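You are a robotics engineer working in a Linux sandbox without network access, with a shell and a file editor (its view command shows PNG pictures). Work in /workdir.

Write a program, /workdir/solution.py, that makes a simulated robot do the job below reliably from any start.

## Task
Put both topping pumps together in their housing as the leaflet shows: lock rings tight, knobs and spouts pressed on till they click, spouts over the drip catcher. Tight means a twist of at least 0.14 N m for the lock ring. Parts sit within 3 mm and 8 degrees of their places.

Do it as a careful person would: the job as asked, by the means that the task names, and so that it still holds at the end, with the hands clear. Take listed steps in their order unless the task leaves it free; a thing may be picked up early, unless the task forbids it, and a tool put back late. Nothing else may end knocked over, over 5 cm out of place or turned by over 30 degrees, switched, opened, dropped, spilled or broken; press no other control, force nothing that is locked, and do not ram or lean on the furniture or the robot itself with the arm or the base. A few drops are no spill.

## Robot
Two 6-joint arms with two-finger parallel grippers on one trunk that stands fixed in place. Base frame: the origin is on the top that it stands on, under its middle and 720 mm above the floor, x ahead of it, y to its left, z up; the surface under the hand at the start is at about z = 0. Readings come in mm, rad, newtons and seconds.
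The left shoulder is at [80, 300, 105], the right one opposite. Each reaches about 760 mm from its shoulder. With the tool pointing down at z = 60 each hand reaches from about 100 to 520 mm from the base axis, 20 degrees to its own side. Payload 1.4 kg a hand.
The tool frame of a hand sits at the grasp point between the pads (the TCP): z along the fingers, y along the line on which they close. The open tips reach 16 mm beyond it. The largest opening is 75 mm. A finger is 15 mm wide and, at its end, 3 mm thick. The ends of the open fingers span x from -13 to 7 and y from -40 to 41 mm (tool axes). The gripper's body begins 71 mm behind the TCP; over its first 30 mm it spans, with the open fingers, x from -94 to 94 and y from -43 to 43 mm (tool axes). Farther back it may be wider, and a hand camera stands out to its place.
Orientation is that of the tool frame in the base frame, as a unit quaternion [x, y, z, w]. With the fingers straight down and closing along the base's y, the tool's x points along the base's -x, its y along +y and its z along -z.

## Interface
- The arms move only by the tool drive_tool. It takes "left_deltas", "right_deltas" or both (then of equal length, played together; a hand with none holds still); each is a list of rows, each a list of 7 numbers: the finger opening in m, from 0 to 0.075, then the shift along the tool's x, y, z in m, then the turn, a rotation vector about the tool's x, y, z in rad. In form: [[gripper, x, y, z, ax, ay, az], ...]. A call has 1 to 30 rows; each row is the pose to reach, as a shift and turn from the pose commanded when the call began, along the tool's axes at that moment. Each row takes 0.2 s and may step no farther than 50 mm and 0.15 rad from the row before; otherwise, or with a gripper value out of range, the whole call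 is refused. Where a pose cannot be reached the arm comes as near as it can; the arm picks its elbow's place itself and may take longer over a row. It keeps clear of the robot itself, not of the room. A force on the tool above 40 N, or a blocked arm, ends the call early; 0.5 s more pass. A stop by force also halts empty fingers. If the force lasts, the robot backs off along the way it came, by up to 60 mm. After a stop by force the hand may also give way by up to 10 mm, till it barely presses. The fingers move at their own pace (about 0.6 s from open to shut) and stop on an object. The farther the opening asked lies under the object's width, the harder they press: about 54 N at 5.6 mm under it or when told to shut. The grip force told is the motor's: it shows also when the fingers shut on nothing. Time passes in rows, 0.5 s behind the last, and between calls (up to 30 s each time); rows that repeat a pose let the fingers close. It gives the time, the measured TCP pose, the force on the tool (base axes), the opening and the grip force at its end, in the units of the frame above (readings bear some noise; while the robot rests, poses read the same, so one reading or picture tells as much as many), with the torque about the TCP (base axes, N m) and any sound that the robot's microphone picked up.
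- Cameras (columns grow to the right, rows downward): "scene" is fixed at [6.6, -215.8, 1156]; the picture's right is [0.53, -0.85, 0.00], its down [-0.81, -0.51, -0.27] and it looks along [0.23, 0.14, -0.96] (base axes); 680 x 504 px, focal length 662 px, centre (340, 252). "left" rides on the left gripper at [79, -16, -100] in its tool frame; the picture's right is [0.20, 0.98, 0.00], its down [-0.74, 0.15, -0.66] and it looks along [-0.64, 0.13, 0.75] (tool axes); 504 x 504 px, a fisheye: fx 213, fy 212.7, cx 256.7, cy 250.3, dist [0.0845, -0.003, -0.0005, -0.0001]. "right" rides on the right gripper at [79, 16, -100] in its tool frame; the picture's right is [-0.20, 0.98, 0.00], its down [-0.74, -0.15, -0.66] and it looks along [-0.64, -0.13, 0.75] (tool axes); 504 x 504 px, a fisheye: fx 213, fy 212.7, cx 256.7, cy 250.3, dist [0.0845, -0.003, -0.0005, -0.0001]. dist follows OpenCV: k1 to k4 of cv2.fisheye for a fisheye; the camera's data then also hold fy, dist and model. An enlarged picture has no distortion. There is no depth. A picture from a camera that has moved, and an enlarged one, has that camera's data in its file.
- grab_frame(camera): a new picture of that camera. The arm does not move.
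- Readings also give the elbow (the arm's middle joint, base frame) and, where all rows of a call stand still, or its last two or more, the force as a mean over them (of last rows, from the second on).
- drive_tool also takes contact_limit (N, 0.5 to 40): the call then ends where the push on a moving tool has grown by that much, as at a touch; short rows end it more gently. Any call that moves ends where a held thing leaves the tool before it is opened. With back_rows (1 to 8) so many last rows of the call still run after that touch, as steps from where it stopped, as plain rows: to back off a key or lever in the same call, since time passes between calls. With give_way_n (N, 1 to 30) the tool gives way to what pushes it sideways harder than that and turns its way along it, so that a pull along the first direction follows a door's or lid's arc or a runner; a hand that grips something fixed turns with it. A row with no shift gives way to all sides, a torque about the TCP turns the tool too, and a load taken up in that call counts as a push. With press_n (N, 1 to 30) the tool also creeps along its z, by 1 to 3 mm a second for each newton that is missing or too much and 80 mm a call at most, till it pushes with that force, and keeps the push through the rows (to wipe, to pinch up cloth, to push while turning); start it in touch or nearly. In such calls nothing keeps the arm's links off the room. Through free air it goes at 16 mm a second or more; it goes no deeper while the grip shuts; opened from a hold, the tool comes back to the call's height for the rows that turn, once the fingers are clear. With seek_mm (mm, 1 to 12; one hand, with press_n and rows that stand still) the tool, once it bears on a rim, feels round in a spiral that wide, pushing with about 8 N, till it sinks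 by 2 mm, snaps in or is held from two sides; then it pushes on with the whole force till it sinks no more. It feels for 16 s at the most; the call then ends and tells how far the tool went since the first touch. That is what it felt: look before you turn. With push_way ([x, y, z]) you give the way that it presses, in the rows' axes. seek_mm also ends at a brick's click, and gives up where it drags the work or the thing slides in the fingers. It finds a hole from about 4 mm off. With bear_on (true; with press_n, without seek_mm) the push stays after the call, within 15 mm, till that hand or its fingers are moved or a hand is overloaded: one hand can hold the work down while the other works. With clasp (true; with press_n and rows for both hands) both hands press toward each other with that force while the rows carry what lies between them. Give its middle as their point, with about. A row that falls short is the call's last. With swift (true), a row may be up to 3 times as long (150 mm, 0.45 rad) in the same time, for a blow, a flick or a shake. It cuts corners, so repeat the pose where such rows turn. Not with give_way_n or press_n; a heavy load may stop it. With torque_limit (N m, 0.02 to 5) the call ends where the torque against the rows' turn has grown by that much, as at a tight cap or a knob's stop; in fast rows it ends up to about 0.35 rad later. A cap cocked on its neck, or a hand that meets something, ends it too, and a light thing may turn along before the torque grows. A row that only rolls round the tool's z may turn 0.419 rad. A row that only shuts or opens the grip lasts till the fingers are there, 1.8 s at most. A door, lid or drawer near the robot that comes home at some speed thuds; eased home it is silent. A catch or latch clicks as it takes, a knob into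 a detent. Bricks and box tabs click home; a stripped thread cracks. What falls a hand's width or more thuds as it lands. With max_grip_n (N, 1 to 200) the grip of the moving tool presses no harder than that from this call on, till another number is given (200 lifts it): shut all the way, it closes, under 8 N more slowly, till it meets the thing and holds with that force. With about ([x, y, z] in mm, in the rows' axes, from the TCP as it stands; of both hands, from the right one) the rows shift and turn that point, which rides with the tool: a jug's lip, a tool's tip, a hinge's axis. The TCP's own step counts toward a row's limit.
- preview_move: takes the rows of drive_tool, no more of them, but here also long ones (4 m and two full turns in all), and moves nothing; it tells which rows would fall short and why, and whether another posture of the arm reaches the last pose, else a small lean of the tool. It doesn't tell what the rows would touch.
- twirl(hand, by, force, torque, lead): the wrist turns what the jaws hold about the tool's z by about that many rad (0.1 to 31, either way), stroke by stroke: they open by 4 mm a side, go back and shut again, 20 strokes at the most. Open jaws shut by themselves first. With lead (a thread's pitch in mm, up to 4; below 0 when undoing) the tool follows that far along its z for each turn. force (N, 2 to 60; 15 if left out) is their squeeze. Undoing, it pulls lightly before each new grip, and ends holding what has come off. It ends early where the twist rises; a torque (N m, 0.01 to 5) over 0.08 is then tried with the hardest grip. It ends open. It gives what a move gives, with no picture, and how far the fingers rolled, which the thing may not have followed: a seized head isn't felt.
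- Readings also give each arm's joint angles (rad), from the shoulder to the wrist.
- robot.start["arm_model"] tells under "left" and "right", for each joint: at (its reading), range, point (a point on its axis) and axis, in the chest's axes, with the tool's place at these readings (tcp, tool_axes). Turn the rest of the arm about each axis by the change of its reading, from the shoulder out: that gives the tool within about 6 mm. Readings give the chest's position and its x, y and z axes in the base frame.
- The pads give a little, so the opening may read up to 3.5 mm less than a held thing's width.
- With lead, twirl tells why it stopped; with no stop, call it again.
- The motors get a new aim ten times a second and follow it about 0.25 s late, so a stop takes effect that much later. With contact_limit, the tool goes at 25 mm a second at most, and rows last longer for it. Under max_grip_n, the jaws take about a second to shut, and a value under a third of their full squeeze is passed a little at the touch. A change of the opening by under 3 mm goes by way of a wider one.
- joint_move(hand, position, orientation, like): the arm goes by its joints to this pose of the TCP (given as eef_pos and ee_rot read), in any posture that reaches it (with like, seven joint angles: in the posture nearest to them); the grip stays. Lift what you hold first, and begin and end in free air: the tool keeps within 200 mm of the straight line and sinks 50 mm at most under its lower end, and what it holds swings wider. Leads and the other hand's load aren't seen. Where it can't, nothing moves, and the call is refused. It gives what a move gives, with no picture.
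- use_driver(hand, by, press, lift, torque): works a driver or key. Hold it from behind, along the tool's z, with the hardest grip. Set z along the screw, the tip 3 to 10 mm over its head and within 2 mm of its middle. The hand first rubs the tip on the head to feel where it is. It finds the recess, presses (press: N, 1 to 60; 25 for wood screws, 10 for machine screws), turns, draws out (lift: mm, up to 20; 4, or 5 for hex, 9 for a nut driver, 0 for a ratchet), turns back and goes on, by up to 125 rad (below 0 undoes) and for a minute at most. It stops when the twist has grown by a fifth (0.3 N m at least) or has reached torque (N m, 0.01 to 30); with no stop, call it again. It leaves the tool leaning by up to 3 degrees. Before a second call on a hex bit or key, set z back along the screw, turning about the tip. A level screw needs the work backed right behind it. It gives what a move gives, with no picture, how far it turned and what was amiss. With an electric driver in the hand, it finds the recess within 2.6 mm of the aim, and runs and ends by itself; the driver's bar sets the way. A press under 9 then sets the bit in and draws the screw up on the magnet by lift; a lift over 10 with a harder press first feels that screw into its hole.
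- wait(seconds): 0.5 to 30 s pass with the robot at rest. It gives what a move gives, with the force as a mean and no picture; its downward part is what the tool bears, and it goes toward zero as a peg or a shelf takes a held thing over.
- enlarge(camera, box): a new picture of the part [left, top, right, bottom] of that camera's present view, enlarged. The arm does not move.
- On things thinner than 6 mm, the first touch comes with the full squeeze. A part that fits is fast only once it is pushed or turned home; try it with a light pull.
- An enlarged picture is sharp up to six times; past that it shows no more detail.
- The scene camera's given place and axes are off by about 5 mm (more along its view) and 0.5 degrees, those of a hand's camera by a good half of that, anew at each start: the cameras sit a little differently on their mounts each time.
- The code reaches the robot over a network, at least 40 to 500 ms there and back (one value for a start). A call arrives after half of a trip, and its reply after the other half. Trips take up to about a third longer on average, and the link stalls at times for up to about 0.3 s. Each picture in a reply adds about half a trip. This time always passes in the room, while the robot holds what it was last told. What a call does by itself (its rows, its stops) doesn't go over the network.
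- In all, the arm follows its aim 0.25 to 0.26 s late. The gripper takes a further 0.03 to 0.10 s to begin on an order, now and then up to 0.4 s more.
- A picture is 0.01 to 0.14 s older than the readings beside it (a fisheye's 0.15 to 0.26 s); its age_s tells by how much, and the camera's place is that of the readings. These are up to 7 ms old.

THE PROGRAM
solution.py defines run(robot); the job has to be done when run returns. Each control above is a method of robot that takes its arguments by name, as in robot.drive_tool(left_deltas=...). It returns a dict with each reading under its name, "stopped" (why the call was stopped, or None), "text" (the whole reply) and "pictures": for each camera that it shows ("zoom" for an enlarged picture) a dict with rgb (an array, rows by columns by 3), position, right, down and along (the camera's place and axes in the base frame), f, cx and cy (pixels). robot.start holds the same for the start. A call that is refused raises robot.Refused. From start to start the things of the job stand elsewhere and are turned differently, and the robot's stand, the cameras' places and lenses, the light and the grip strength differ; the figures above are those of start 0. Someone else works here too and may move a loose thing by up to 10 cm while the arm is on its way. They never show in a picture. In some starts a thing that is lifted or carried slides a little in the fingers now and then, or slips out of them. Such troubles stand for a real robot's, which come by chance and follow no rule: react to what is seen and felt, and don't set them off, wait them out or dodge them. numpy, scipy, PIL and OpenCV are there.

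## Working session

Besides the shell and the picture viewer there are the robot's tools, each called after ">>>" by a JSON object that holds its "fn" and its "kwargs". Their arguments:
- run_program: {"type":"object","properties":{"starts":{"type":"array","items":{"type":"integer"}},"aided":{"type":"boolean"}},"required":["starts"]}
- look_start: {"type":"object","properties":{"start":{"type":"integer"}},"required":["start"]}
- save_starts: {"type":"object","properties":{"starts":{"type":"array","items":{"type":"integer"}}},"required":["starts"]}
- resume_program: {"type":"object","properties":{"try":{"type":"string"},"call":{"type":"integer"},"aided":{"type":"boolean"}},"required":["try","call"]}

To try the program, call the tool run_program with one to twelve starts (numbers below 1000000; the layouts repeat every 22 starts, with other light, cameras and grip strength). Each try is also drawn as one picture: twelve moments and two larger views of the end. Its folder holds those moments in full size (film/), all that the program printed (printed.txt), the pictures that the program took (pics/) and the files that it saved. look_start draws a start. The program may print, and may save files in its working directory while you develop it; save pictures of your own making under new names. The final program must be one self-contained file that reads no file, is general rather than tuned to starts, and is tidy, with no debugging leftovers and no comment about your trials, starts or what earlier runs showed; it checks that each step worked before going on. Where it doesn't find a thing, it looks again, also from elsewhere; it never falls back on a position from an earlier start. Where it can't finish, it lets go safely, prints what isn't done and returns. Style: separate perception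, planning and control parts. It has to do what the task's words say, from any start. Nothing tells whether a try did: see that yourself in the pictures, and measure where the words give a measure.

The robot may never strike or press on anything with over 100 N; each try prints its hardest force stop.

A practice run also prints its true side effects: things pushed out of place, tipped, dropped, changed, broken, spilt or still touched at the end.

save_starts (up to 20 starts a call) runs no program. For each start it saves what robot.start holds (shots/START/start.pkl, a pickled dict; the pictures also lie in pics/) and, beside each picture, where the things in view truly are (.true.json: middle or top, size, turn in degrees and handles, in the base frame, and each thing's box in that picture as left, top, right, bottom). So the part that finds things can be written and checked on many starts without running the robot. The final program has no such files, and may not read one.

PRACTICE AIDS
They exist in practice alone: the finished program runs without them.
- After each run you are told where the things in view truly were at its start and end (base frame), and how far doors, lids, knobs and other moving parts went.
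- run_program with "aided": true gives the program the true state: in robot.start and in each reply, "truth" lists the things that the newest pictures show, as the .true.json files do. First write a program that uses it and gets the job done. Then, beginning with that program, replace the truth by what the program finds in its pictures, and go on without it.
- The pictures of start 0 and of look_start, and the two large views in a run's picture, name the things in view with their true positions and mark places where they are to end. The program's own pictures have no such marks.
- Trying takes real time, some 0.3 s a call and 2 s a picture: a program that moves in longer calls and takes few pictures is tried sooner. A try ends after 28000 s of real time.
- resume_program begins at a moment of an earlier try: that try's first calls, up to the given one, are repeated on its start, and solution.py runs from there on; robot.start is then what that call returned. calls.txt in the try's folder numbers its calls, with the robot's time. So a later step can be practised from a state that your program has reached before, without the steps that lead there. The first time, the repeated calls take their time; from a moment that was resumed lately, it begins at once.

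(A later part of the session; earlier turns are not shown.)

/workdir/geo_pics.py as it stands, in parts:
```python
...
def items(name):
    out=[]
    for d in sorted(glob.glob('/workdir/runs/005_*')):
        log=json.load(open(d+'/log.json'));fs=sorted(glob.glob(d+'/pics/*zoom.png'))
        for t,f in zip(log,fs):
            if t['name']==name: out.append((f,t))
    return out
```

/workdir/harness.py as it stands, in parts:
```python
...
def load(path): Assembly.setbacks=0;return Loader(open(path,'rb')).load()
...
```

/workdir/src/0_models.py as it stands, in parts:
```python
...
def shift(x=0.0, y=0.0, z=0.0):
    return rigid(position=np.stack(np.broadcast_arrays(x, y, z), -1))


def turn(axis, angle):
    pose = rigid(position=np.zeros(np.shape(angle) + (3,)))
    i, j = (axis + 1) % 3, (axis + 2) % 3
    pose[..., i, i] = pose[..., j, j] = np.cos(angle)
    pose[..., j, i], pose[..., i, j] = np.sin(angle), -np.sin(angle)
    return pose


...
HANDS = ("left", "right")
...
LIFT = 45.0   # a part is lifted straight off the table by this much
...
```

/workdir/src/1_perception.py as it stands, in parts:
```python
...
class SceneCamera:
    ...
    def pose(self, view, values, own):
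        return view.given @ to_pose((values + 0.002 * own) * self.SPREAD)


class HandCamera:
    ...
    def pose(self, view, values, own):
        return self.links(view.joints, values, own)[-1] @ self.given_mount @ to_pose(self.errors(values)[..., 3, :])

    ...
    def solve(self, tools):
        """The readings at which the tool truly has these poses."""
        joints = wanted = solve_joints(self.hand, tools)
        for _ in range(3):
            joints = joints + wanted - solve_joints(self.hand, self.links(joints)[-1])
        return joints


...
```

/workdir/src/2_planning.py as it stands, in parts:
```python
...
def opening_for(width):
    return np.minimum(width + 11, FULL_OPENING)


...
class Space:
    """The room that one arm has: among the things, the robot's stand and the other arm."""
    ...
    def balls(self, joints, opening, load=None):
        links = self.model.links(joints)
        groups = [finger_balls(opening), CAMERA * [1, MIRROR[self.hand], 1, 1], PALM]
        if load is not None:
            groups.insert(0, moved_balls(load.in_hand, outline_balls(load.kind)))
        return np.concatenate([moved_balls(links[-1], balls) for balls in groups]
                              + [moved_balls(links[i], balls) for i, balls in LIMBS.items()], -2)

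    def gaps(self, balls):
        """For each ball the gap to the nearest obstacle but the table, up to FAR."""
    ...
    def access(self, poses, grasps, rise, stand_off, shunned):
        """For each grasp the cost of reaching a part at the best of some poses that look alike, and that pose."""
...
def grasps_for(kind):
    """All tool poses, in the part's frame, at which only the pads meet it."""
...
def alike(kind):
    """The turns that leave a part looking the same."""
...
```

```bash
cd /workdir && sed -n 560,670p src/2_planning.py; sed -n 1,185p src/2_planning.py
```

```text
        index, later = way[0], [self.places[i] for i in way[1:-1]]
        self.part.stopovers = tuple(place for place in later if place.next_grasp is None)
        hand, grasp = np.unravel_index(np.argmin(self.costs[0] + self.costs[index]), self.costs[0].shape)
        start, end = alike(self.part.kind)[[self.turns[0][hand, grasp], self.turns[index][hand, grasp]]]
        return Move(self.part, HANDS[hand], self.grasps[grasp], start, self.places[index], end)


def plan_move(world, parts, places, random):
    """The first move of the cheapest way to bring one of the parts to one of the places, or None.

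    The berth round the hand is cut down only as far as there is no other way."""
    for daring in (0, 2, 4, 7):
        routes = [Route(world, part, places, daring) for part in parts]
        for route in routes * (daring > 2):
            if not route.part.hand and (hindrance := route.hindrance()):
                spots = [place.mouth for place in route.places[:1 + route.goals]]
                if move := plan_set_down(world, hindrance, random, daring, away_from=spots):
                    return move
        hopeful = [route for route in routes if np.isfinite(route.costs[0]).any()]
        for effort, good_enough in enumerate((12, 15, 17, 20, 24, 28, 34, 60)):
            for route in hopeful * (effort > 0):
                route.add_set_downs(10, random, all_grasps=effort > 3)
                for giver in range(len(HANDS)):
                    route.add_hand_overs(giver, random)
            totals, ways = zip(*[route.best() for route in routes])
            totals = np.array(totals)
            left_over = totals[::-1, ::-1].clip(0, 16) if totals.shape == (2, 2) else 0
            part, place = np.unravel_index(np.argmin(1.1 * totals + left_over), totals.shape)
            if totals[part, place] < good_enough:
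                return routes[part].first_move(ways[part][place])
    return None


def plan_touch_up(world, part, place, daring):
    """A move that sets a part right where it sits, or None."""
    route = Route(world, part, [place], daring)
    return route.first_move([1]) if np.isfinite(route.costs[0] + route.costs[1]).any() else None


def away_from_feet(hull):
    """The gap between these points and the arms' foot plates, and the level direction in which it grows most."""
    ways = round_about((0, 0, 0), 8)[:, :3, X]
    return solid_distance(hull, FOOT_PLATES).min(), max(ways, key=lambda way: solid_distance(hull + 18 * way, FOOT_PLATES).min())


def way_out(part):
    """How far a part is slid and then lifted to come free. By an arm's foot plate it could catch, and there is little room."""
    hull = carry(part.pose, part.shape.hull)
    hull = hull[hull[:, Z] < max(25, hull[:, Z].min() + 1)]
    gap, way = away_from_feet(hull)
    cramped = gap < 40 and hull[:, Z].min() < 4 and HANDLING[part.kind].weight < 0.7
    return 14 * way * (gap < 20) + UP * (14 if cramped else part.lift)


def plan_set_down(world, part, random, daring, as_held=False, away_from=()):
    """A move that puts a part down anywhere safe, or None."""
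    route = Route(world, part, [], daring)
    route.add_set_downs(40, random, False, as_held)
    costs = [(route.costs[0] + costs).min() + sum(max(0, 260 - norm(place.mouth - spot)) / 8 for spot in away_from)
             for place, costs in zip(route.places, route.costs)][1:]
    return route.first_move([1 + np.argmin(costs)]) if np.isfinite(costs).any() else None


def plan_stroke(world, ring, daring):
    """A long, clear, clockwise turn of a ring: the hand, its poses about the ring, and at which one it can enter."""
    found, count = [], round(2 * PI / ARC_STEP)
    for hand in HANDS:
        space = Space(world, hand, without=[ring], daring=daring)
        for tilt in np.radians([0, 8, 16, 24, 32, -8, -16, -24]):
            grasps = turn(Z, -np.arange(count) * ARC_STEP) @ shift(z=9) @ turn(Y, tilt) @ POINTING_DOWN @ shift(z=-5)
            tools, openings = ring.pose @ grasps, np.full(count, opening_for(RING_WIDTH))
            clear = np.isfinite(space.rate([tools], openings))
            entry = space.rate([tools, tools @ shift(z=-STAND_OFF), tools @ shift(z=-STAND_OFF / 2)], openings)
            for first in np.flatnonzero(clear & ~np.roll(clear, 1)):
                arc = (first + np.arange(np.argmin(np.roll(clear, -first)))) % count
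                worth = (min(len(arc), 22) - 2) * (1 - abs(tilt)) * (1 if np.isfinite(entry[arc].min()) else 0.3)
                found.append((worth, hand, grasps[arc], entry[arc].argmin()))
    return max(found, key=lambda stroke: stroke[0])[1:] if found else None


def plan_looks(world, postures, hands, point, random):
    """Hands and their postures, the best first, for seeing a point freely and from a new side."""
    before, choices = [unit(view.pose[:3, 3] - point) for view in world.views if view.covers(point)], []
    for hand in hands:
        space = Space(world, hand, [postures[OTHER[hand]]])
        joints, cameras = space.viewpoints(point, (190, 330), random)
        ways = unit(cameras - point)
        cost = (np.max([ways @ way for way in before + [0 * UP]], axis=0) + 2 * (0.55 - ways[:, Z]).clip(0)
                - 5 * space.sight(cameras, point).clip(-0.3, 0.15) + 0.05 * norm(joints - postures[hand], axis=1))
        choices += [(cost[i], hand, joints[i]) for i in np.argsort(cost)[:3]]
    return [choice[1:] for choice in sorted(choices, key=lambda choice: choice[0])]


def plan_watch(world, hand, now, worker_postures, point, random, anew=False):
    """Postures, the best first, in which the idle hand is out of the way and sees a point from the side.

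    The last of the worker's postures is the one that it has when it is watched. anew asks for another side than now."""
    space, worker = Space(world, hand, worker_postures), world.cameras[OTHER[hand]]
    joints, cameras = space.viewpoints(point, (200, 520), random)
    camera_now = space.model.links(now)[-1] @ space.model.mount
    aim = unit(carry(inv(camera_now), point[None]))[0]
    if aim[Y] < -0.2 and aim[Z] > 0.68 and space.clearance(now[None], FULL_OPENING)[0] > 25:
        joints, cameras = np.vstack([joints, now]), np.vstack([cameras, camera_now[:3, 3]])
    ways = unit(cameras - point)
    workers_way = unit((worker.links(worker_postures[-1])[-1] @ worker.mount)[:3, 3] - point)
    free = Space(world, hand, worker_postures[-1:]).sight(cameras, point)
    effort = norm(joints - now, axis=1)
    cost = (norm(cameras - point, axis=1) / 300 + 3 * (ways @ workers_way) ** 2 + 4 * (ways[:, Z] - 0.5) ** 2
            - 6 * free.clip(-0.4, 0.25) + 0.25 * effort + 0.8 * (effort > 0)
            - space.clearance(joints, FULL_OPENING) / 25 + 5 * anew * (ways @ unit(camera_now[:3, 3] - point)).clip(0) ** 8)
    return joints[np.argsort(cost)[:4]]
# ======================================================================================================
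# PLANNING
# ======================================================================================================

# The arm as balls (x, y, z, radius). Those far from the fingertips are swollen, as their place is less sure.
FINGER = np.array([(x, y, z, r) for z, y, r, xs in [
    (14, 1.5, 2.5, (-4.5, 4.5)), (6, 2, 3, (-12, -4, 4.5)), (-3, 2.7, 4, (-19, -8, 4)), (-13, 4, 6, (-27, -12, 3)),
    (-25, 6, 8.5, (-36, -17, 1)), (-38, 9, 12, (-49, -25, -1)), (-54, 12, 16, (-60, -32, -4)), (-58, 12, 16, (-85,))]
    for x in xs])
PALM = np.array([(x, y, -78, 19) for x in (-82, -56, -31, -6) for y in (-31, 0, 31)] + [(-82, 0, -98, 23)]
                + [(-44, 0, z, 36) for z in (-110, -140, -170)])
CAMERA = np.array([(86, 17, -108, 26), (55, 13, -113, 18), (28, 10, -116, 18), (2, 7, -119, 18)])
LIMBS = {3: np.array([(-45, 0, 74, 39), (-80, 0, 74, 41), (-45, 0, 30, 42), (0, 0, 0, 46)]),
         2: np.array([(-60, 0, z, 42) for z in (200, 160, 120, 80)] + [(-55, 0, 25, 58), (0, 0, 0, 60)]),
         1: np.array([(0, 0, z, 44) for z in (205, 160, 115)] + [(0, 0, 65, 52)])}
LIMB_BALLS = sum(len(balls) for balls in LIMBS.values())
# The stand and the arms' feet, with the berth that the robot insists on.
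STAND = np.array([post(53, 0, 35), post(48, 35, 105), post(28, 105, 250, x=-12), post(44, 250, 700, x=-35)]
                 + [block(14, 106, y - 113, y + 113, 0, 60, 40) for y in (-300, 300)])
SHOULDERS = np.array([post(57, 55, 160, 65, y) for y in (-300, 300)])
FOOT_PLATES = np.array([block(25, 95, y - 100, y + 100, -100, 100) for y in (-300, 300)])
POINTING_DOWN = turn(Y, PI)
STAND_OFF = 55.0   # the hand comes and leaves along its fingers for this far
BRUSH = 1.5        # the fingertips may brush what is under them
BOARD_TOP = 8.5    # any higher surface belongs to the housing or a pump
RING_WIDTH = 47.0
ARC_STEP = PI / 24
# Ever wider searches for a path: how many postures, how far flung, the berth, and how fast that grows from the ends.
PATH_SEARCHES = ((60, 0.25, 25, 0.25), (150, 0.5, 20, 0.15))


def opening_for(width):
    return np.minimum(width + 11, FULL_OPENING)


def moved_balls(pose, balls):
    centres = carry(pose, balls[..., :3])
    return np.concatenate([centres, np.broadcast_to(balls[..., 3:], centres.shape[:-1] + (1,))], -1)


def finger_balls(opening):
    finger = FINGER + np.multiply.outer(opening, [[0, 0.5, 0, 0]])
    return np.concatenate([finger, finger * [1, -1, 1, 1]], -2)


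def least_gap(balls, others):
    apart = np.sqrt(abs((balls[..., None, :3] ** 2).sum(-1) + (others[..., None, :, :3] ** 2).sum(-1)
                        - 2 * balls[..., :3] @ np.swapaxes(others[..., :3], -1, -2)))
    return (apart - balls[..., 3:] - others[..., None, :, 3]).min((-1, -2))


def swept_balls(hand, tool, openings, ways):
    """The hand at some openings, and at some distances on its way to a tool pose."""
    balls = np.vstack([*finger_balls(np.array(openings)), PALM, CAMERA * [1, MIRROR[hand], 1, 1]])
    return moved_balls(tool @ shift(z=-np.array(ways)), balls).reshape(-1, 4)


@cache
def outline_balls(kind):
    """Small balls on a thing's outline, to keep it clear while it is carried."""
    rims = SHAPES[kind].hull.reshape(-1, 2, 16, 3)
    rims = np.concatenate(np.linspace(rims, np.roll(rims, 1, 2), 30), 2)
    points, kept = np.vstack([rims[:, 1], *np.linspace(rims[:, 0], rims[:, 1], 9)]).reshape(-1, 3), []
    while len(points):
        kept.append(points[0])
        points = points[norm(points - points[0], axis=1) > 7 + SHAPES[kind].radius / 20]
    return np.c_[kept, np.full(len(kept), 2.0)]


def likeness(poses, others, distance):
    """About how many of the other poses each pose resembles."""
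    return sum(np.exp(-((to_step(inv(other) @ poses) / np.repeat([distance, 0.4], 3)) ** 2).sum(1))
               for other in others if len(poses))


def shortest_way(lengths, clear, checks):
    """The nodes on a short way from node 0 to node 1, or None. An edge is checked only when a best way uses it."""
    parents, queue = {}, [(0.0, 0.0, 0, 0)]
    while queue and checks and 1 not in parents:
        _, so_far, node, parent = heapq.heappop(queue)
        if node in parents:
            continue
        checks -= 1
        if node == 0 or clear(parent, node):
            parents[node] = parent
            for after in set(range(len(lengths))) - set(parents):
                way = so_far + lengths[node, after]
                heapq.heappush(queue, (way + 1.5 * lengths[after, 1] - 9 * (after == 1), way, after, node))
    if 1 not in parents:
        return None
    order = [1]
    while order[0]:
        order.insert(0, parents[order[0]])
    return order


class Space:
    """The room that one arm has: among the things, the robot's stand and the other arm."""
    FAR = 40.0

    def __init__(self, world, hand, other_postures=(), without=(), daring=0.0):
        self.hand, self.model, self.daring = hand, world.cameras[hand], daring
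        self.bodies = [(np.eye(4), shrunk(STAND[i:j], daring)) for i, j in ((0, 4), (4, 5), (5, 6))]
        self.bodies += [(np.eye(4), solid[None]) for solid in SHOULDERS]
        self.bodies += [(inv(thing.pose), thing.shape.solids) for thing in world.things
                        if not thing.hand and thing not in without]
        for joints in other_postures:
            load = next((thing for thing in world.things if thing.hand == OTHER[hand]), None)
            balls = Space(world, OTHER[hand]).balls(joints, FULL_OPENING, load)
            self.bodies.append((np.eye(4), np.array([post(r + 5, z - r - 5, z + r + 5, x, y) for x, y, z, r in balls
                                                     if not 2.5 < r < 16])))

    def balls(self, joints, opening, load=None):
        links = self.model.links(joints)
        groups = [finger_balls(opening), CAMERA * [1, MIRROR[self.hand], 1, 1], PALM]
        if load is not None:
            groups.insert(0, moved_balls(load.in_hand, outline_balls(load.kind)))
        return np.concatenate([moved_balls(links[-1], balls) for balls in groups]
                              + [moved_balls(links[i], balls) for i, balls in LIMBS.items()], -2)

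    def gaps(self, balls):
        """For each ball the gap to the nearest obstacle but the table, up to FAR."""
        flat = balls.reshape(-1, 4)
        gap = np.full(len(flat), self.FAR)
        for to_body, solids in self.bodies:
            low, high = (solids[:, :3] - solids[:, 3:6]).min(0), (solids[:, :3] + solids[:, 3:6]).max(0)
            points = to_body[:3, :3] @ flat[:, :3].T + to_body[:3, 3:]
            near = np.flatnonzero(np.maximum(low[:, None] - points, points - high[:, None]).max(0) < flat[:, 3] + gap)
            gap[near] = np.minimum(gap[near], solid_distance(points.T[near], solids) - flat[near, 3])
        return gap.reshape(balls.shape[:-1])

    def clearances(self, joints, opening, load=None):
        """For each row of joint angles the least gap at the fingertips and the load, and that of all the rest."""
        balls = self.balls(joints, opening, load)
        small = balls[:, :-2, 3] < 5
        balls[:, :-2, Z] += BRUSH * small
        gap = np.minimum(self.gaps(balls[:, :-2]), balls[:, :-2, Z] - balls[:, :-2, 3])
        from_itself = least_gap(balls[:, :-LIMB_BALLS], balls[:, -8:]) + 5
        return np.where(small, gap, self.FAR).min(1), np.minimum(np.where(small, self.FAR, gap).min(1), from_itself)

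    def clearance(self, joints, opening, load=None):
        return np.minimum(*self.clearances(joints, opening, load))

    def roomiest_opening(self, tool, width):
        """The opening with which the fingers, on their way to a tool pose, keep farthest from everything."""
        openings = opening_for(width + np.arange(0, 17, 4))
        tools = tool @ shift(z=-np.arange(0, STAND_OFF, 12))
        balls = moved_balls(tools[:, None], finger_balls(openings))
        gaps = np.minimum(self.gaps(balls), balls[..., Z] - balls[..., 3] + 2)
        return float(openings[np.argmin(np.exp(-gaps / 2).sum((0, 2)) - 1e-6 * openings)])

    def rate(self, stages, openings):
        """The cost of each candidate, inf where it fails. Each stage holds one tool pose for each candidate."""
        strain, solutions = np.zeros(len(openings)), []
        for tools in stages:
            alive = np.flatnonzero(np.isfinite(strain))
            joints = np.zeros((len(strain), 6))
            joints[alive] = found = self.model.solve(tools[alive])
            room = np.nan_to_num(np.minimum(found[:, 2] - 0.45, 1.3 - abs(found[:, 4]))) / 2
            room = np.minimum(room, joint_room(self.hand, found))
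            solutions.append(joints)
            room[abs(joints - solutions[0])[alive].max(1) > 1.2] = 0
            strain[alive] = np.maximum(strain[alive], np.where(room > 0.04, 3 * np.exp(-room.clip(0) / 0.08), np.inf))
        gaps = np.full((2, len(strain)), self.FAR)
        for joints in solutions:
            alive = np.flatnonzero(np.isfinite(strain) & (gaps.min(0) > -self.daring))
            if len(alive):
                gaps[:, alive] = np.minimum(gaps[:, alive], self.clearances(joints[alive], openings[alive]))
        crowding = [2, 4] @ np.exp(-gaps.clip(-10) / [[1.5], [3.5]])
        return np.where(gaps.min(0) > -self.daring, strain + crowding, np.inf)

    def access(self, poses, grasps, rise, stand_off, shunned):
        """For each grasp the cost of reaching a part at the best of some poses that look alike, and that pose."""
        tools = (poses @ grasps["pose"][:, None]).reshape(-1, 4, 4)
        tips = carry(tools, finger_balls(grasps["width"].repeat(len(poses)))[:, [0, 1, len(FINGER), len(FINGER) + 1], :3])
        hopeful = (tools[:, Z, Z] < 0.2) & (tips[..., Z].min(1) > 2.5 - BRUSH)
        hopeful[hopeful] = joint_room(self.hand, solve_joints(self.hand, tools[hopeful])) > -0.08
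        cost = np.full(len(tools), np.inf)
        tools, openings = tools[hopeful], opening_for(grasps["width"]).repeat(len(poses))[hopeful]
        stages = [tools, shift(z=rise) @ tools, tools @ shift(z=-stand_off), tools @ shift(z=-stand_off / 2),
                  shift(z=rise / 2) @ tools]
        low_camera = (1 - tools[:, Z, :3] @ (CAMERA[0, :3] * [1, 0, 1]) / 75).clip(0)
        cost[hopeful] = self.rate(stages, openings) + 0.8 * (PI - lean(tools)) ** 2 + 1.5 * low_camera
        cost[hopeful] += 10 * likeness(tools, shunned, 15) + 2 * abs(tools[:, Z, Y]).clip(0, 0.35)
        cost = cost.reshape(len(grasps), len(poses))
```

```bash
cd /workdir && sed -n 185,300p src/2_planning.py | grep -n "def access" -A45; grep -n '"ring"\|"housing"\|"leaflet"\|knob' -A2 src/0_models.py | head -50; ls runs/037_start341/ | tr '\n' ' '; grep "make_move\|plan <" runs/037_start341/log.txt | cut -c1-200
```

```text
206:MARKS = ["ball", "spring end", "rod tip", "piston", "ring top", "ring foot", "brown cap", "knob foot", "red cap",
207-         "stub", "collar", "first bend", "second bend", "nozzle", "neck", "socket", "barrel foot", "lid front",
208-         "lid back", "jar rim", "jar foot", "catcher corner", "outer corner", "inner corner", "tray corner",
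--
249:def knob_shape(cap):
250:    return Shape(1, [(cap, (0, 0, 26)), ("knob foot", (0, 0, 0))], [post(9, 0, 12), post(18, 12, 25)],
251-                 rests=[(0, 0, 1), (1, 0, 0), (0, 0, -1)], symmetry=0)
252-
--
255:    "housing": Shape(1, corners("outer corner", 100, (-33.7, 99), 82) + corners("inner corner", 82.2, (-24, 88.9), 82)
256-                     + corners("tray corner", 100, (-99,), 10.7)
257-                     + [("brown label", (-51.9, -34, 57.1)), ("red label", (51.9, -34, 57.1))],
--
264:    "leaflet": Shape(1, [("step 1", (-200.6, 46.4, 252.9)), ("step 4", (200.6, 46.4, 252.9)), ("step 7", (2, 0.2, 169.7)),
265-                         ("step 10", (-98.9, -46.6, 85.5)), ("plan view", (103, -45.2, 87.9))],
266-                     [block(-212, 212, -97 + z * 0.556, 100, 0, z + 12) for z in range(0, 284, 12)], flat=True),
--
279:    "ring": Shape(2, [("ring top", (0, 0, 17.6)), ("ring foot", (0, 0, 0))], [post(23.5, 0, 17.6)],
280-                  rests=[(0, 0, 1), (1, 0, 0), (0, 0, -1)], symmetry=0),
281:    "brown knob": knob_shape("brown cap"),
282:    "red knob": knob_shape("red cap"),
283-    "spout": Shape(2, [("stub", (0, 0, 0)), ("collar", (0, 0, 17.6)), ("first bend", (0, 0, 48.3)),
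284-                       ("second bend", (0, -62.1, 48.3)), ("nozzle", (0, -62.1, 29.2))],
calls.pkl calls.txt ck108.pkl ck142.pkl ck166.pkl ck192.pkl ck218.pkl ck242.pkl ck269.pkl ck301.pkl ck325.pkl ck35.pkl ck356.pkl ck365.pkl ck373.pkl ck401.pkl ck432.pkl ck471.pkl ck513.pkl ck527.pkl ck541.pkl ck556.pkl ck581.pkl ck60.pkl ck607.pkl ck632.pkl ck657.pkl ck662.pkl ck667.pkl ck693.pkl ck696.pkl ck722.pkl ck727.pkl ck85.pkl film film.png log.txt pics printed.txt solution.py views.pkl   35   42.0 make_move
  35   42.0  plan <jar right from [ 381. -461.   58.] to [ 330. -176.   12.] w2.2 g[28.  0. 88.] gz[-0.  -0.2 -1. ] tilt 10/10> 0.2s
  60   86.1 make_move
  60   86.1  plan <jar left from [367. 226.  58.] to [331. -72.  12.] w58.0 g[ 0.  0. 86.] gz[ 0.   0.6 -0.8] tilt 38/38> 0.1s
  85  122.8 make_move
  85  122.8  plan <body right from [ 537. -435.   57.] to [ 346. -175.   26.] w33.5 g[  2.1  -2.1 109.2] gz[-0.4  0.4 -0.9] tilt 30/30> 0.8s
 108  154.8 make_move
 108  154.8  plan <body left from [512. 264.  57.] to [346. -72.  26.] w62.0 g[ -0.  -48.   94.2] gz[ 0.   0.5 -0.9] tilt 30/30> 0.4s
 142  199.9 make_move
 142  199.9  plan <ball right from [137. -24.   8.] to [ 346. -175.  148.] w16.0 g[-0.   0.  18.5] gz[ 0.  0. -1.] tilt 0/22> 1.3s
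 166  230.8 make_move
 166  230.8  plan <ball right from [ 58. -98.   8.] to [346. -72. 148.] w16.0 g[-0.   0.  18.5] gz[ 0.  0. -1.] tilt 0/22> 0.4s
 192  260.3 make_move
 192  260.3  plan <spring right from [ 379. -286.   43.] to [ 346. -175.  118.] w23.5 g[ 0.  0. 58.] gz[ 0.3  0.  -0.9] tilt 20/20> 0.9s
 218  287.4 make_move
 218  287.4  plan <spring right from [ 449. -121.   35.] to [346. -72. 118.] w23.5 g[ 0.  0. 58.] gz[ 0.3  0.  -0.9] tilt 20/20> 0.3s
 242  313.1 make_move
 242  313.1  plan <plunger right from [282.  70.  50.] to [ 346. -175.  104.] w10.0 g[ 0.  0. 70.] gz[ 0.3  0.  -0.9] tilt 20/20> 1.2s
 269  343.6 make_move
 269  343.6  plan <plunger right from [ 121. -290.    9.] to [310.  58. 249.] w25.0 g[13.5  0.   6. ] gz[-1.  0. -0.] tilt 31/48> 6.6s
 301  392.7 -> make_move False
 301  392.7 make_move
 301  392.7  plan <plunger left from [267.  65. 264.] to [346. -72. 104.] w9.0 g[-2.3  4.  76.2] gz[ 0.3 -0.5 -0.8] tilt 65/38> 0.6s
 325  414.2 make_move
 325  414.2  plan <ring left from [446. -42.   9.] to [346. -72. 133.] w46.0 g[-9.2  0.  18.2] gz[ 0.7  0.  -0.7] tilt 45/45> 1.2s
 356  447.0 make_move
 356  447.0  plan <ring right from [ 444. -195.    9.] to [ 347. -175.  134.] w46.0 g[-1.2  0.  15.9] gz[ 0.2  0.  -1. ] tilt 10/10> 3.3s
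 365  464.2 make_move
 365  464.2  plan <ring right from [ 444. -194.    9.] to [ 353. -321.    8.] w46.0 g[-2.3  0.  21.8] gz[ 0.2  0.  -1. ] tilt 10/10> 5.3s
 373  478.7 make_move
 373  478.7  plan <ring right from [ 444. -194.    9.] to [ 355. -315.    8.] w46.0 g[-2.3  0.  21.8] gz[ 0.2  0.  -1. ] tilt 10/10> 6.0s
 401  510.6 -> make_move False
 401  510.6 make_move
 401  510.6  plan <ring right from [ 346. -315.   17.] to [ 346. -175.  134.] w46.0 g[-3.4  0.  18.4] gz[ 0.3  0.  -0.9] tilt 20/20> 0.2s
 556  838.3 make_move
 556  838.3  plan <brown knob right from [97. 85. 13.] to [347. -72. 179.] w36.0 g[-1.4  0.  21.8] gz[ 0.3  0.  -0.9] tilt 20/20> 0.2s
 581  868.4 make_move
 581  868.4  plan <red knob right from [133. -89.  13.] to [ 348. -177.  179.] w36.0 g[-1.4  0.  21.8] gz[ 0.3  0.  -0.9] tilt 20/20> 0.2s
 607  896.7 make_move
 607  896.7  plan <spout right from [ 132. -393.    8.] to [ 294. -174.  117.] w17.0 g[10.8  0.  28.8] gz[-0.9  0.  -0.5] tilt 36/60> 3.6s
 632  933.5 make_move
 632  933.5  plan <spout left from [375.  76.  17.] to [292. -71. 117.] w17.0 g[-12.5   0.   22.5] gz[1. 0. 0.] tilt 5/90> 1.9s
 667  982.3 make_move
 667  982.3  plan <catcher right from [ 312. -629.    9.] to [133. 117.   0.] w52.0 g[-1.4  0.  19.9] gz[ 0.2  0.  -1. ] tilt 10/10> 1.0s
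 693 1024.6 -> make_move False
 693 1024.6 make_move
 693 1024.6  plan <catcher left from [133. 118.   9.] to [ 231. -124.    9.] w39.0 g[-18.   -4.6  19.9] gz[-0.  -0.2 -1. ] tilt 10/10> 0.2s
 696 1036.5 make_move
 696 1036.5  plan <catcher left from [142. 171.  10.] to [ 231. -124.    9.] w39.0 g[-18.  -11.1  22.8] gz[-0.  -0.2 -1. ] tilt 10/10> 0.2s
```

```bash
cd /workdir && cat > t_nook.py <<'EOF'
import os,sys,time
os.environ['OPENBLAS_NUM_THREADS']='1'
import harness,numpy as np
from sol import *
job=harness.load('runs/037_start341/ck356.pkl');w=job.world
ring=[t for t in w.all('ring') if not t.fitted][0]
print('housing',w.all('housing')[0].pose[:3,3],'leaflet',w.all('leaflet')[0].pose[:3,3])
ring.failed_takes=()
for x in (425,437,450,465,480):
    row=[]
    for y in (-215,-195,-175,-155,-134,-115,-95,-75,-55):
        ring.pose=shift(x,y,0)
        for d in (0,2,4,7,10,14,20,99):
            if d==99: break
            c=min(Space(w,h,without=[ring],daring=d).access(ring.pose@alike('ring'),grasps_for('ring'),LIFT,STAND_OFF,())[0].min() for h in HANDS)
            if np.isfinite(c): break
        row.append(f'{d:2d}/{min(c,999):3.0f}')
    print(x,' '.join(row),flush=True)
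EOF
time python3 t_nook.py; sed -n 255,263p src/0_models.py; sed -n 267,279p src/0_models.py
```

```text
housing [ 298.5 -123.9    0. ] leaflet [ 589.8 -142.1    0. ]
425  7/ 19  7/ 19  7/ 23  7/ 27  7/ 23  7/ 14  7/ 19  7/ 18  4/ 12
437  2/  6  4/ 11 10/ 51 10/ 61 10/ 59 10/ 31 10/ 49  4/ 10  0/  4
450  2/  5  2/  6  2/  6  2/  6  2/  6  2/  6  2/  6  0/  5  0/  4
465  4/ 11  4/ 17  4/ 17  4/ 16  4/ 15  4/ 18  4/ 15  4/ 14  4/ 14
480  4/ 28  7/ 48 10/319 14/375 14/ 70 10/294 10/245  7/ 38  4/ 35
    "housing": Shape(1, corners("outer corner", 100, (-33.7, 99), 82) + corners("inner corner", 82.2, (-24, 88.9), 82)
                     + corners("tray corner", 100, (-99,), 10.7)
                     + [("brown label", (-51.9, -34, 57.1)), ("red label", (51.9, -34, 57.1))],
                     [block(-100, 100, *rest) for rest in ((-33.7, 99, 0, 55), (-33.7, -24, 0, 82), (88.9, 99, 0, 82),
                                                           (-99, 0, 0, 9), (-99, -95, 0, 15))]
                     + [block(side * x, side * 100, *rest) for side in (-1, 1)
                        for x, *rest in ((82.2, -33.7, 99, 0, 82), (92, -99, 0, 0, 15))], flat=True),
    "left board": board_shape(-1),
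    "right board": board_shape(1),
    "jar": Shape(2, corners("jar rim", 27.3, (-53.3, 53.3), 100) + corners("jar foot", 27.5, (-53.7, 53.7), 0.5),
                 tub(29, 55, 100, 2.2), rests=[(0, 0, 1), (1, 0, 0), (-1, 0, 0)], symmetry=2),
    "body": Shape(2, [("neck", (0, 0, 114)), ("socket", (0, -54.3, 102)), ("barrel foot", (0, 0, 0))]
                  + corners("lid front", 31, (-73.1,), 90.5) + corners("lid back", 31, (41,), 90.5),
                  [post(16.7, 0, 114), block(-31, 31, -73.1, 41, 88, 90.5), block(-26, 26, -68, 36, 81, 88),
                   post(9.4, 90, 102, y=-54.3), block(-4.5, 4.5, -59, 0, 37, 81)],
                  rests=[(0, 0, 1), (1, 0, 0.17), (-1, 0, 0.17), (0, -1, 0.28)]),
    "ball": Shape(2, [("ball", (0, 0, 8))], [post(5, 0, 16), post(8, 3, 13)], symmetry=0),
    "spring": Shape(2, [("spring end", (0, 0, 1)), ("spring end", (0, 0, 69))], [post(11.8, 0, 70)],
                    rests=[(0, 0, 1), (1, 0, 0)], symmetry=0),
    "plunger": Shape(2, [("rod tip", (0, 0, 84)), ("piston", (0, 0, 11.8))], [post(12.5, 0, 12), post(5, 12, 84)],
                     rests=[(0, 0, 1), (1, 0, -0.105)], symmetry=0),
    "ring": Shape(2, [("ring top", (0, 0, 17.6)), ("ring foot", (0, 0, 0))], [post(23.5, 0, 17.6)],
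real	0m8.127s
user	0m7.096s
sys	0m0.919s
```

```bash
cd /workdir && cat > t_nook.py <<'EOF'
import os,sys,time
os.environ['OPENBLAS_NUM_THREADS']='1'
import harness,numpy as np
from sol import *
job=harness.load('runs/037_start341/ck356.pkl');w=job.world
ring=[t for t in w.all('ring') if not t.fitted][0]
ring.failed_takes=()
kind=sys.argv[1]
SL={'-':np.eye(4)}
if len(sys.argv)>2:
  for n,a in zip('abAB',(.08,-.08,.17,-.17)): SL[n]=shift(z=10)@turn(X,a)@shift(z=-10)
  SL['z']=turn(Z,.13)
for x in (425,437,450,465,480)[:]:
    row=[]
    for y in (-195,-165,-134,-105,-75):
        ring.pose=shift(x,y,0)
        for d in (0,2,4,7,10,99):
            if d==99: break
            res=[]
            for n,s in SL.items():
                g=grasps_for(kind).copy();g['pose']=g['pose']@s
                res+=[(Space(w,h,without=[ring],daring=d).access(ring.pose@alike(kind),g,LIFT,STAND_OFF,())[0].min(),n) for h in HANDS]
            c,n=min(res)
            if np.isfinite(c): break
        row.append(f'{d:2d}/{min(c,999):3.0f}{n}')
    print(x,' '.join(row),flush=True)
EOF
(python3 t_nook.py ring 1 > /tmp/a.txt & (python3 t_nook.py "red knob" ; python3 t_nook.py "red knob" 1) > /tmp/b.txt; wait); cat /tmp/a.txt /tmp/b.txt
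```

```text
425  7/ 19-  7/ 14-  4/  9b  7/ 18z  7/ 16A
437  4/ 11-  7/ 22B  7/ 22B  7/ 22B  4/ 10-
450  0/  3b  0/  3b  0/  3b  0/  3b  0/  3z
465  0/  5B  0/  6B  0/  5B  0/  4B  0/  4b
480  7/ 48-  7/172z 10/ 70b  7/159b  7/ 35b
425  4/  9-  0/  3-  4/ 12-  4/  9-  4/  9-
437  2/  4-  7/ 16-  7/ 16-  4/ 14-  2/  4-
450  0/  2-  0/  2-  0/  2-  0/  2-  0/  2-
465  0/  1-  0/  1-  0/  1-  0/  1-  0/  1-
480  4/ 12-  7/ 55-  7/112-  7/ 37-  0/  4-
425  4/  8b  0/  3-  0/  2b  0/  4z  2/  8A
437  0/  2b  0/  5B  0/  6B  2/  5B  0/  3a
450  0/  1b  0/  1b  0/  1b  0/  1b  0/  1b
465  0/  0a  0/  0a  0/  1b  0/  1a  0/  1a
480  2/ 10b  4/ 26A  7/ 38B  4/ 26B  0/  4-
```

```bash
cd /workdir && cat > t_nook.py <<'EOF'
import os,sys,time
os.environ['OPENBLAS_NUM_THREADS']='1'
import harness,numpy as np
from sol import *
job=harness.load('runs/037_start341/ck356.pkl');w=job.world
ring=[t for t in w.all('ring') if not t.fitted][0]
kind='ring'
for x in map(int,sys.argv[1:]):
    for y in (-165,-134,-75):
        ring.pose=shift(x,y,0);res=[]
        for a,dy,rz in product((0,.09,-.09,.18,-.18),(0,8,-8),(0,.13)):
            g=grasps_for(kind).copy();g['pose']=g['pose']@shift(0,dy,10)@turn(Z,rz)@turn(X,a)@shift(z=-10);g['width']+=2*abs(dy)
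            for h in HANDS:
                sp=Space(w,h,without=[ring],daring=10)
                c,t=sp.access(ring.pose@alike(kind),g,LIFT,STAND_OFF,());i=c.argmin()
                res.append((c[i],a,dy,rz,h,sp,ring.pose@alike(kind)[t[i]]@g['pose'][i],g['width'][i]))
        res.sort(key=lambda r:r[0])
        out=[]
        for sel in (lambda r:1,lambda r:r[2]==0,lambda r:r[1]==0):
            r=next(filter(sel,res));out.append(f'{r[0]:.0f} {r[1:4]}{r[4][0]}')
        c,a,dy,rz,h,sp,tool,wd=res[0]
        b=sp.balls(sp.model.solve(tool[None]),opening_for(np.array([wd])))[0];gp=sp.gaps(b)[:-2];k=np.argsort(gp)[:2]
        print(x,y,' | '.join(out),'z',tool[:3,2],[(b[i].round().astype(int).tolist(),round(gp[i])) for i in k],flush=True)
EOF
(python3 t_nook.py 425 437 > /tmp/a.txt & python3 t_nook.py 470 480 > /tmp/b.txt; wait); cat /tmp/a.txt /tmp/b.txt
```

```text
425 -165 9 (-0.09, 0, 0.13)r | 9 (-0.09, 0, 0.13)r | 14 (0, 0, 0)r z [ 0.   0.1 -1. ] [([348, -126, 131, 26], -3), ([411, -209, 72, 16], -2)]
425 -134 6 (-0.09, -8, 0.13)r | 11 (-0.18, 0, 0.13)r | 8 (0, -8, 0)r z [ 0.   0.1 -1. ] [([341, -125, 131, 26], -1), ([515, -111, 84, 16], 1)]
425 -75 12 (0.18, 8, 0.13)r | 16 (0.18, 0, 0)r | 18 (0, 0, 0)r z [ 0.1 -0.2 -1. ] [([326, -18, 109, 26], -3), ([411, -103, 82, 16], -2)]
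437 -165 18 (-0.18, 0, 0)r | 18 (-0.18, 0, 0)r | 24 (0, 0, 0.13)r z [-0.2  0.3 -0.9] [([409, -186, 79, 16], -5), ([545, -161, 183, 41], -3)]
437 -134 18 (-0.18, 0, 0)r | 18 (-0.18, 0, 0)r | 26 (0, -8, 0)r z [-0.2  0.3 -0.9] [([409, -155, 79, 16], -5), ([409, -129, 89, 16], -3)]
437 -75 7 (0.09, 0, 0.13)r | 7 (0.09, 0, 0.13)r | 9 (0, 8, 0.13)r z [ 0.1 -0.1 -1. ] [([521, -61, 91, 16], -2), ([375, -26, 123, 18], -1)]
470 -165 12 (-0.18, 0, 0.13)r | 12 (-0.18, 0, 0.13)r | 28 (0, 0, 0)r z [ 0.3 -0.1 -1. ] [([500, -163, 24, 3], -3), ([499, -157, 15, 2], -2)]
470 -134 11 (-0.18, 0, 0.13)r | 11 (-0.18, 0, 0.13)r | 29 (0, -8, 0)r z [ 0.3 -0.1 -1. ] [([500, -132, 24, 3], -3), ([499, -126, 15, 2], -2)]
470 -75 5 (0.09, 0, 0)r | 5 (0.09, 0, 0)r | 9 (0, 0, 0)r z [ 0.4 -0.3 -0.9] [([490, -52, 8, 2], 1), ([528, -55, 110, 16], 2)]
480 -165 59 (-0.09, 0, 0)r | 59 (-0.09, 0, 0)r | 172 (0, 0, 0.13)r z [ 0.5 -0.  -0.9] [([351, -124, 72, 26], -9), ([394, -143, 107, 18], -9)]
480 -134 28 (0, -8, 0)r | 61 (0.09, 0, 0.13)r | 28 (0, -8, 0)r z [ 0.3  0.  -0.9] [([358, -125, 93, 26], -7), ([536, -190, 105, 16], -7)]
480 -75 23 (-0.09, 0, 0.13)r | 23 (-0.09, 0, 0.13)r | 37 (0, 0, 0.13)r z [ 0.5 -0.2 -0.9] [([494, -48, 10, 2], -3), ([389, -12, 92, 18], -3)]
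```

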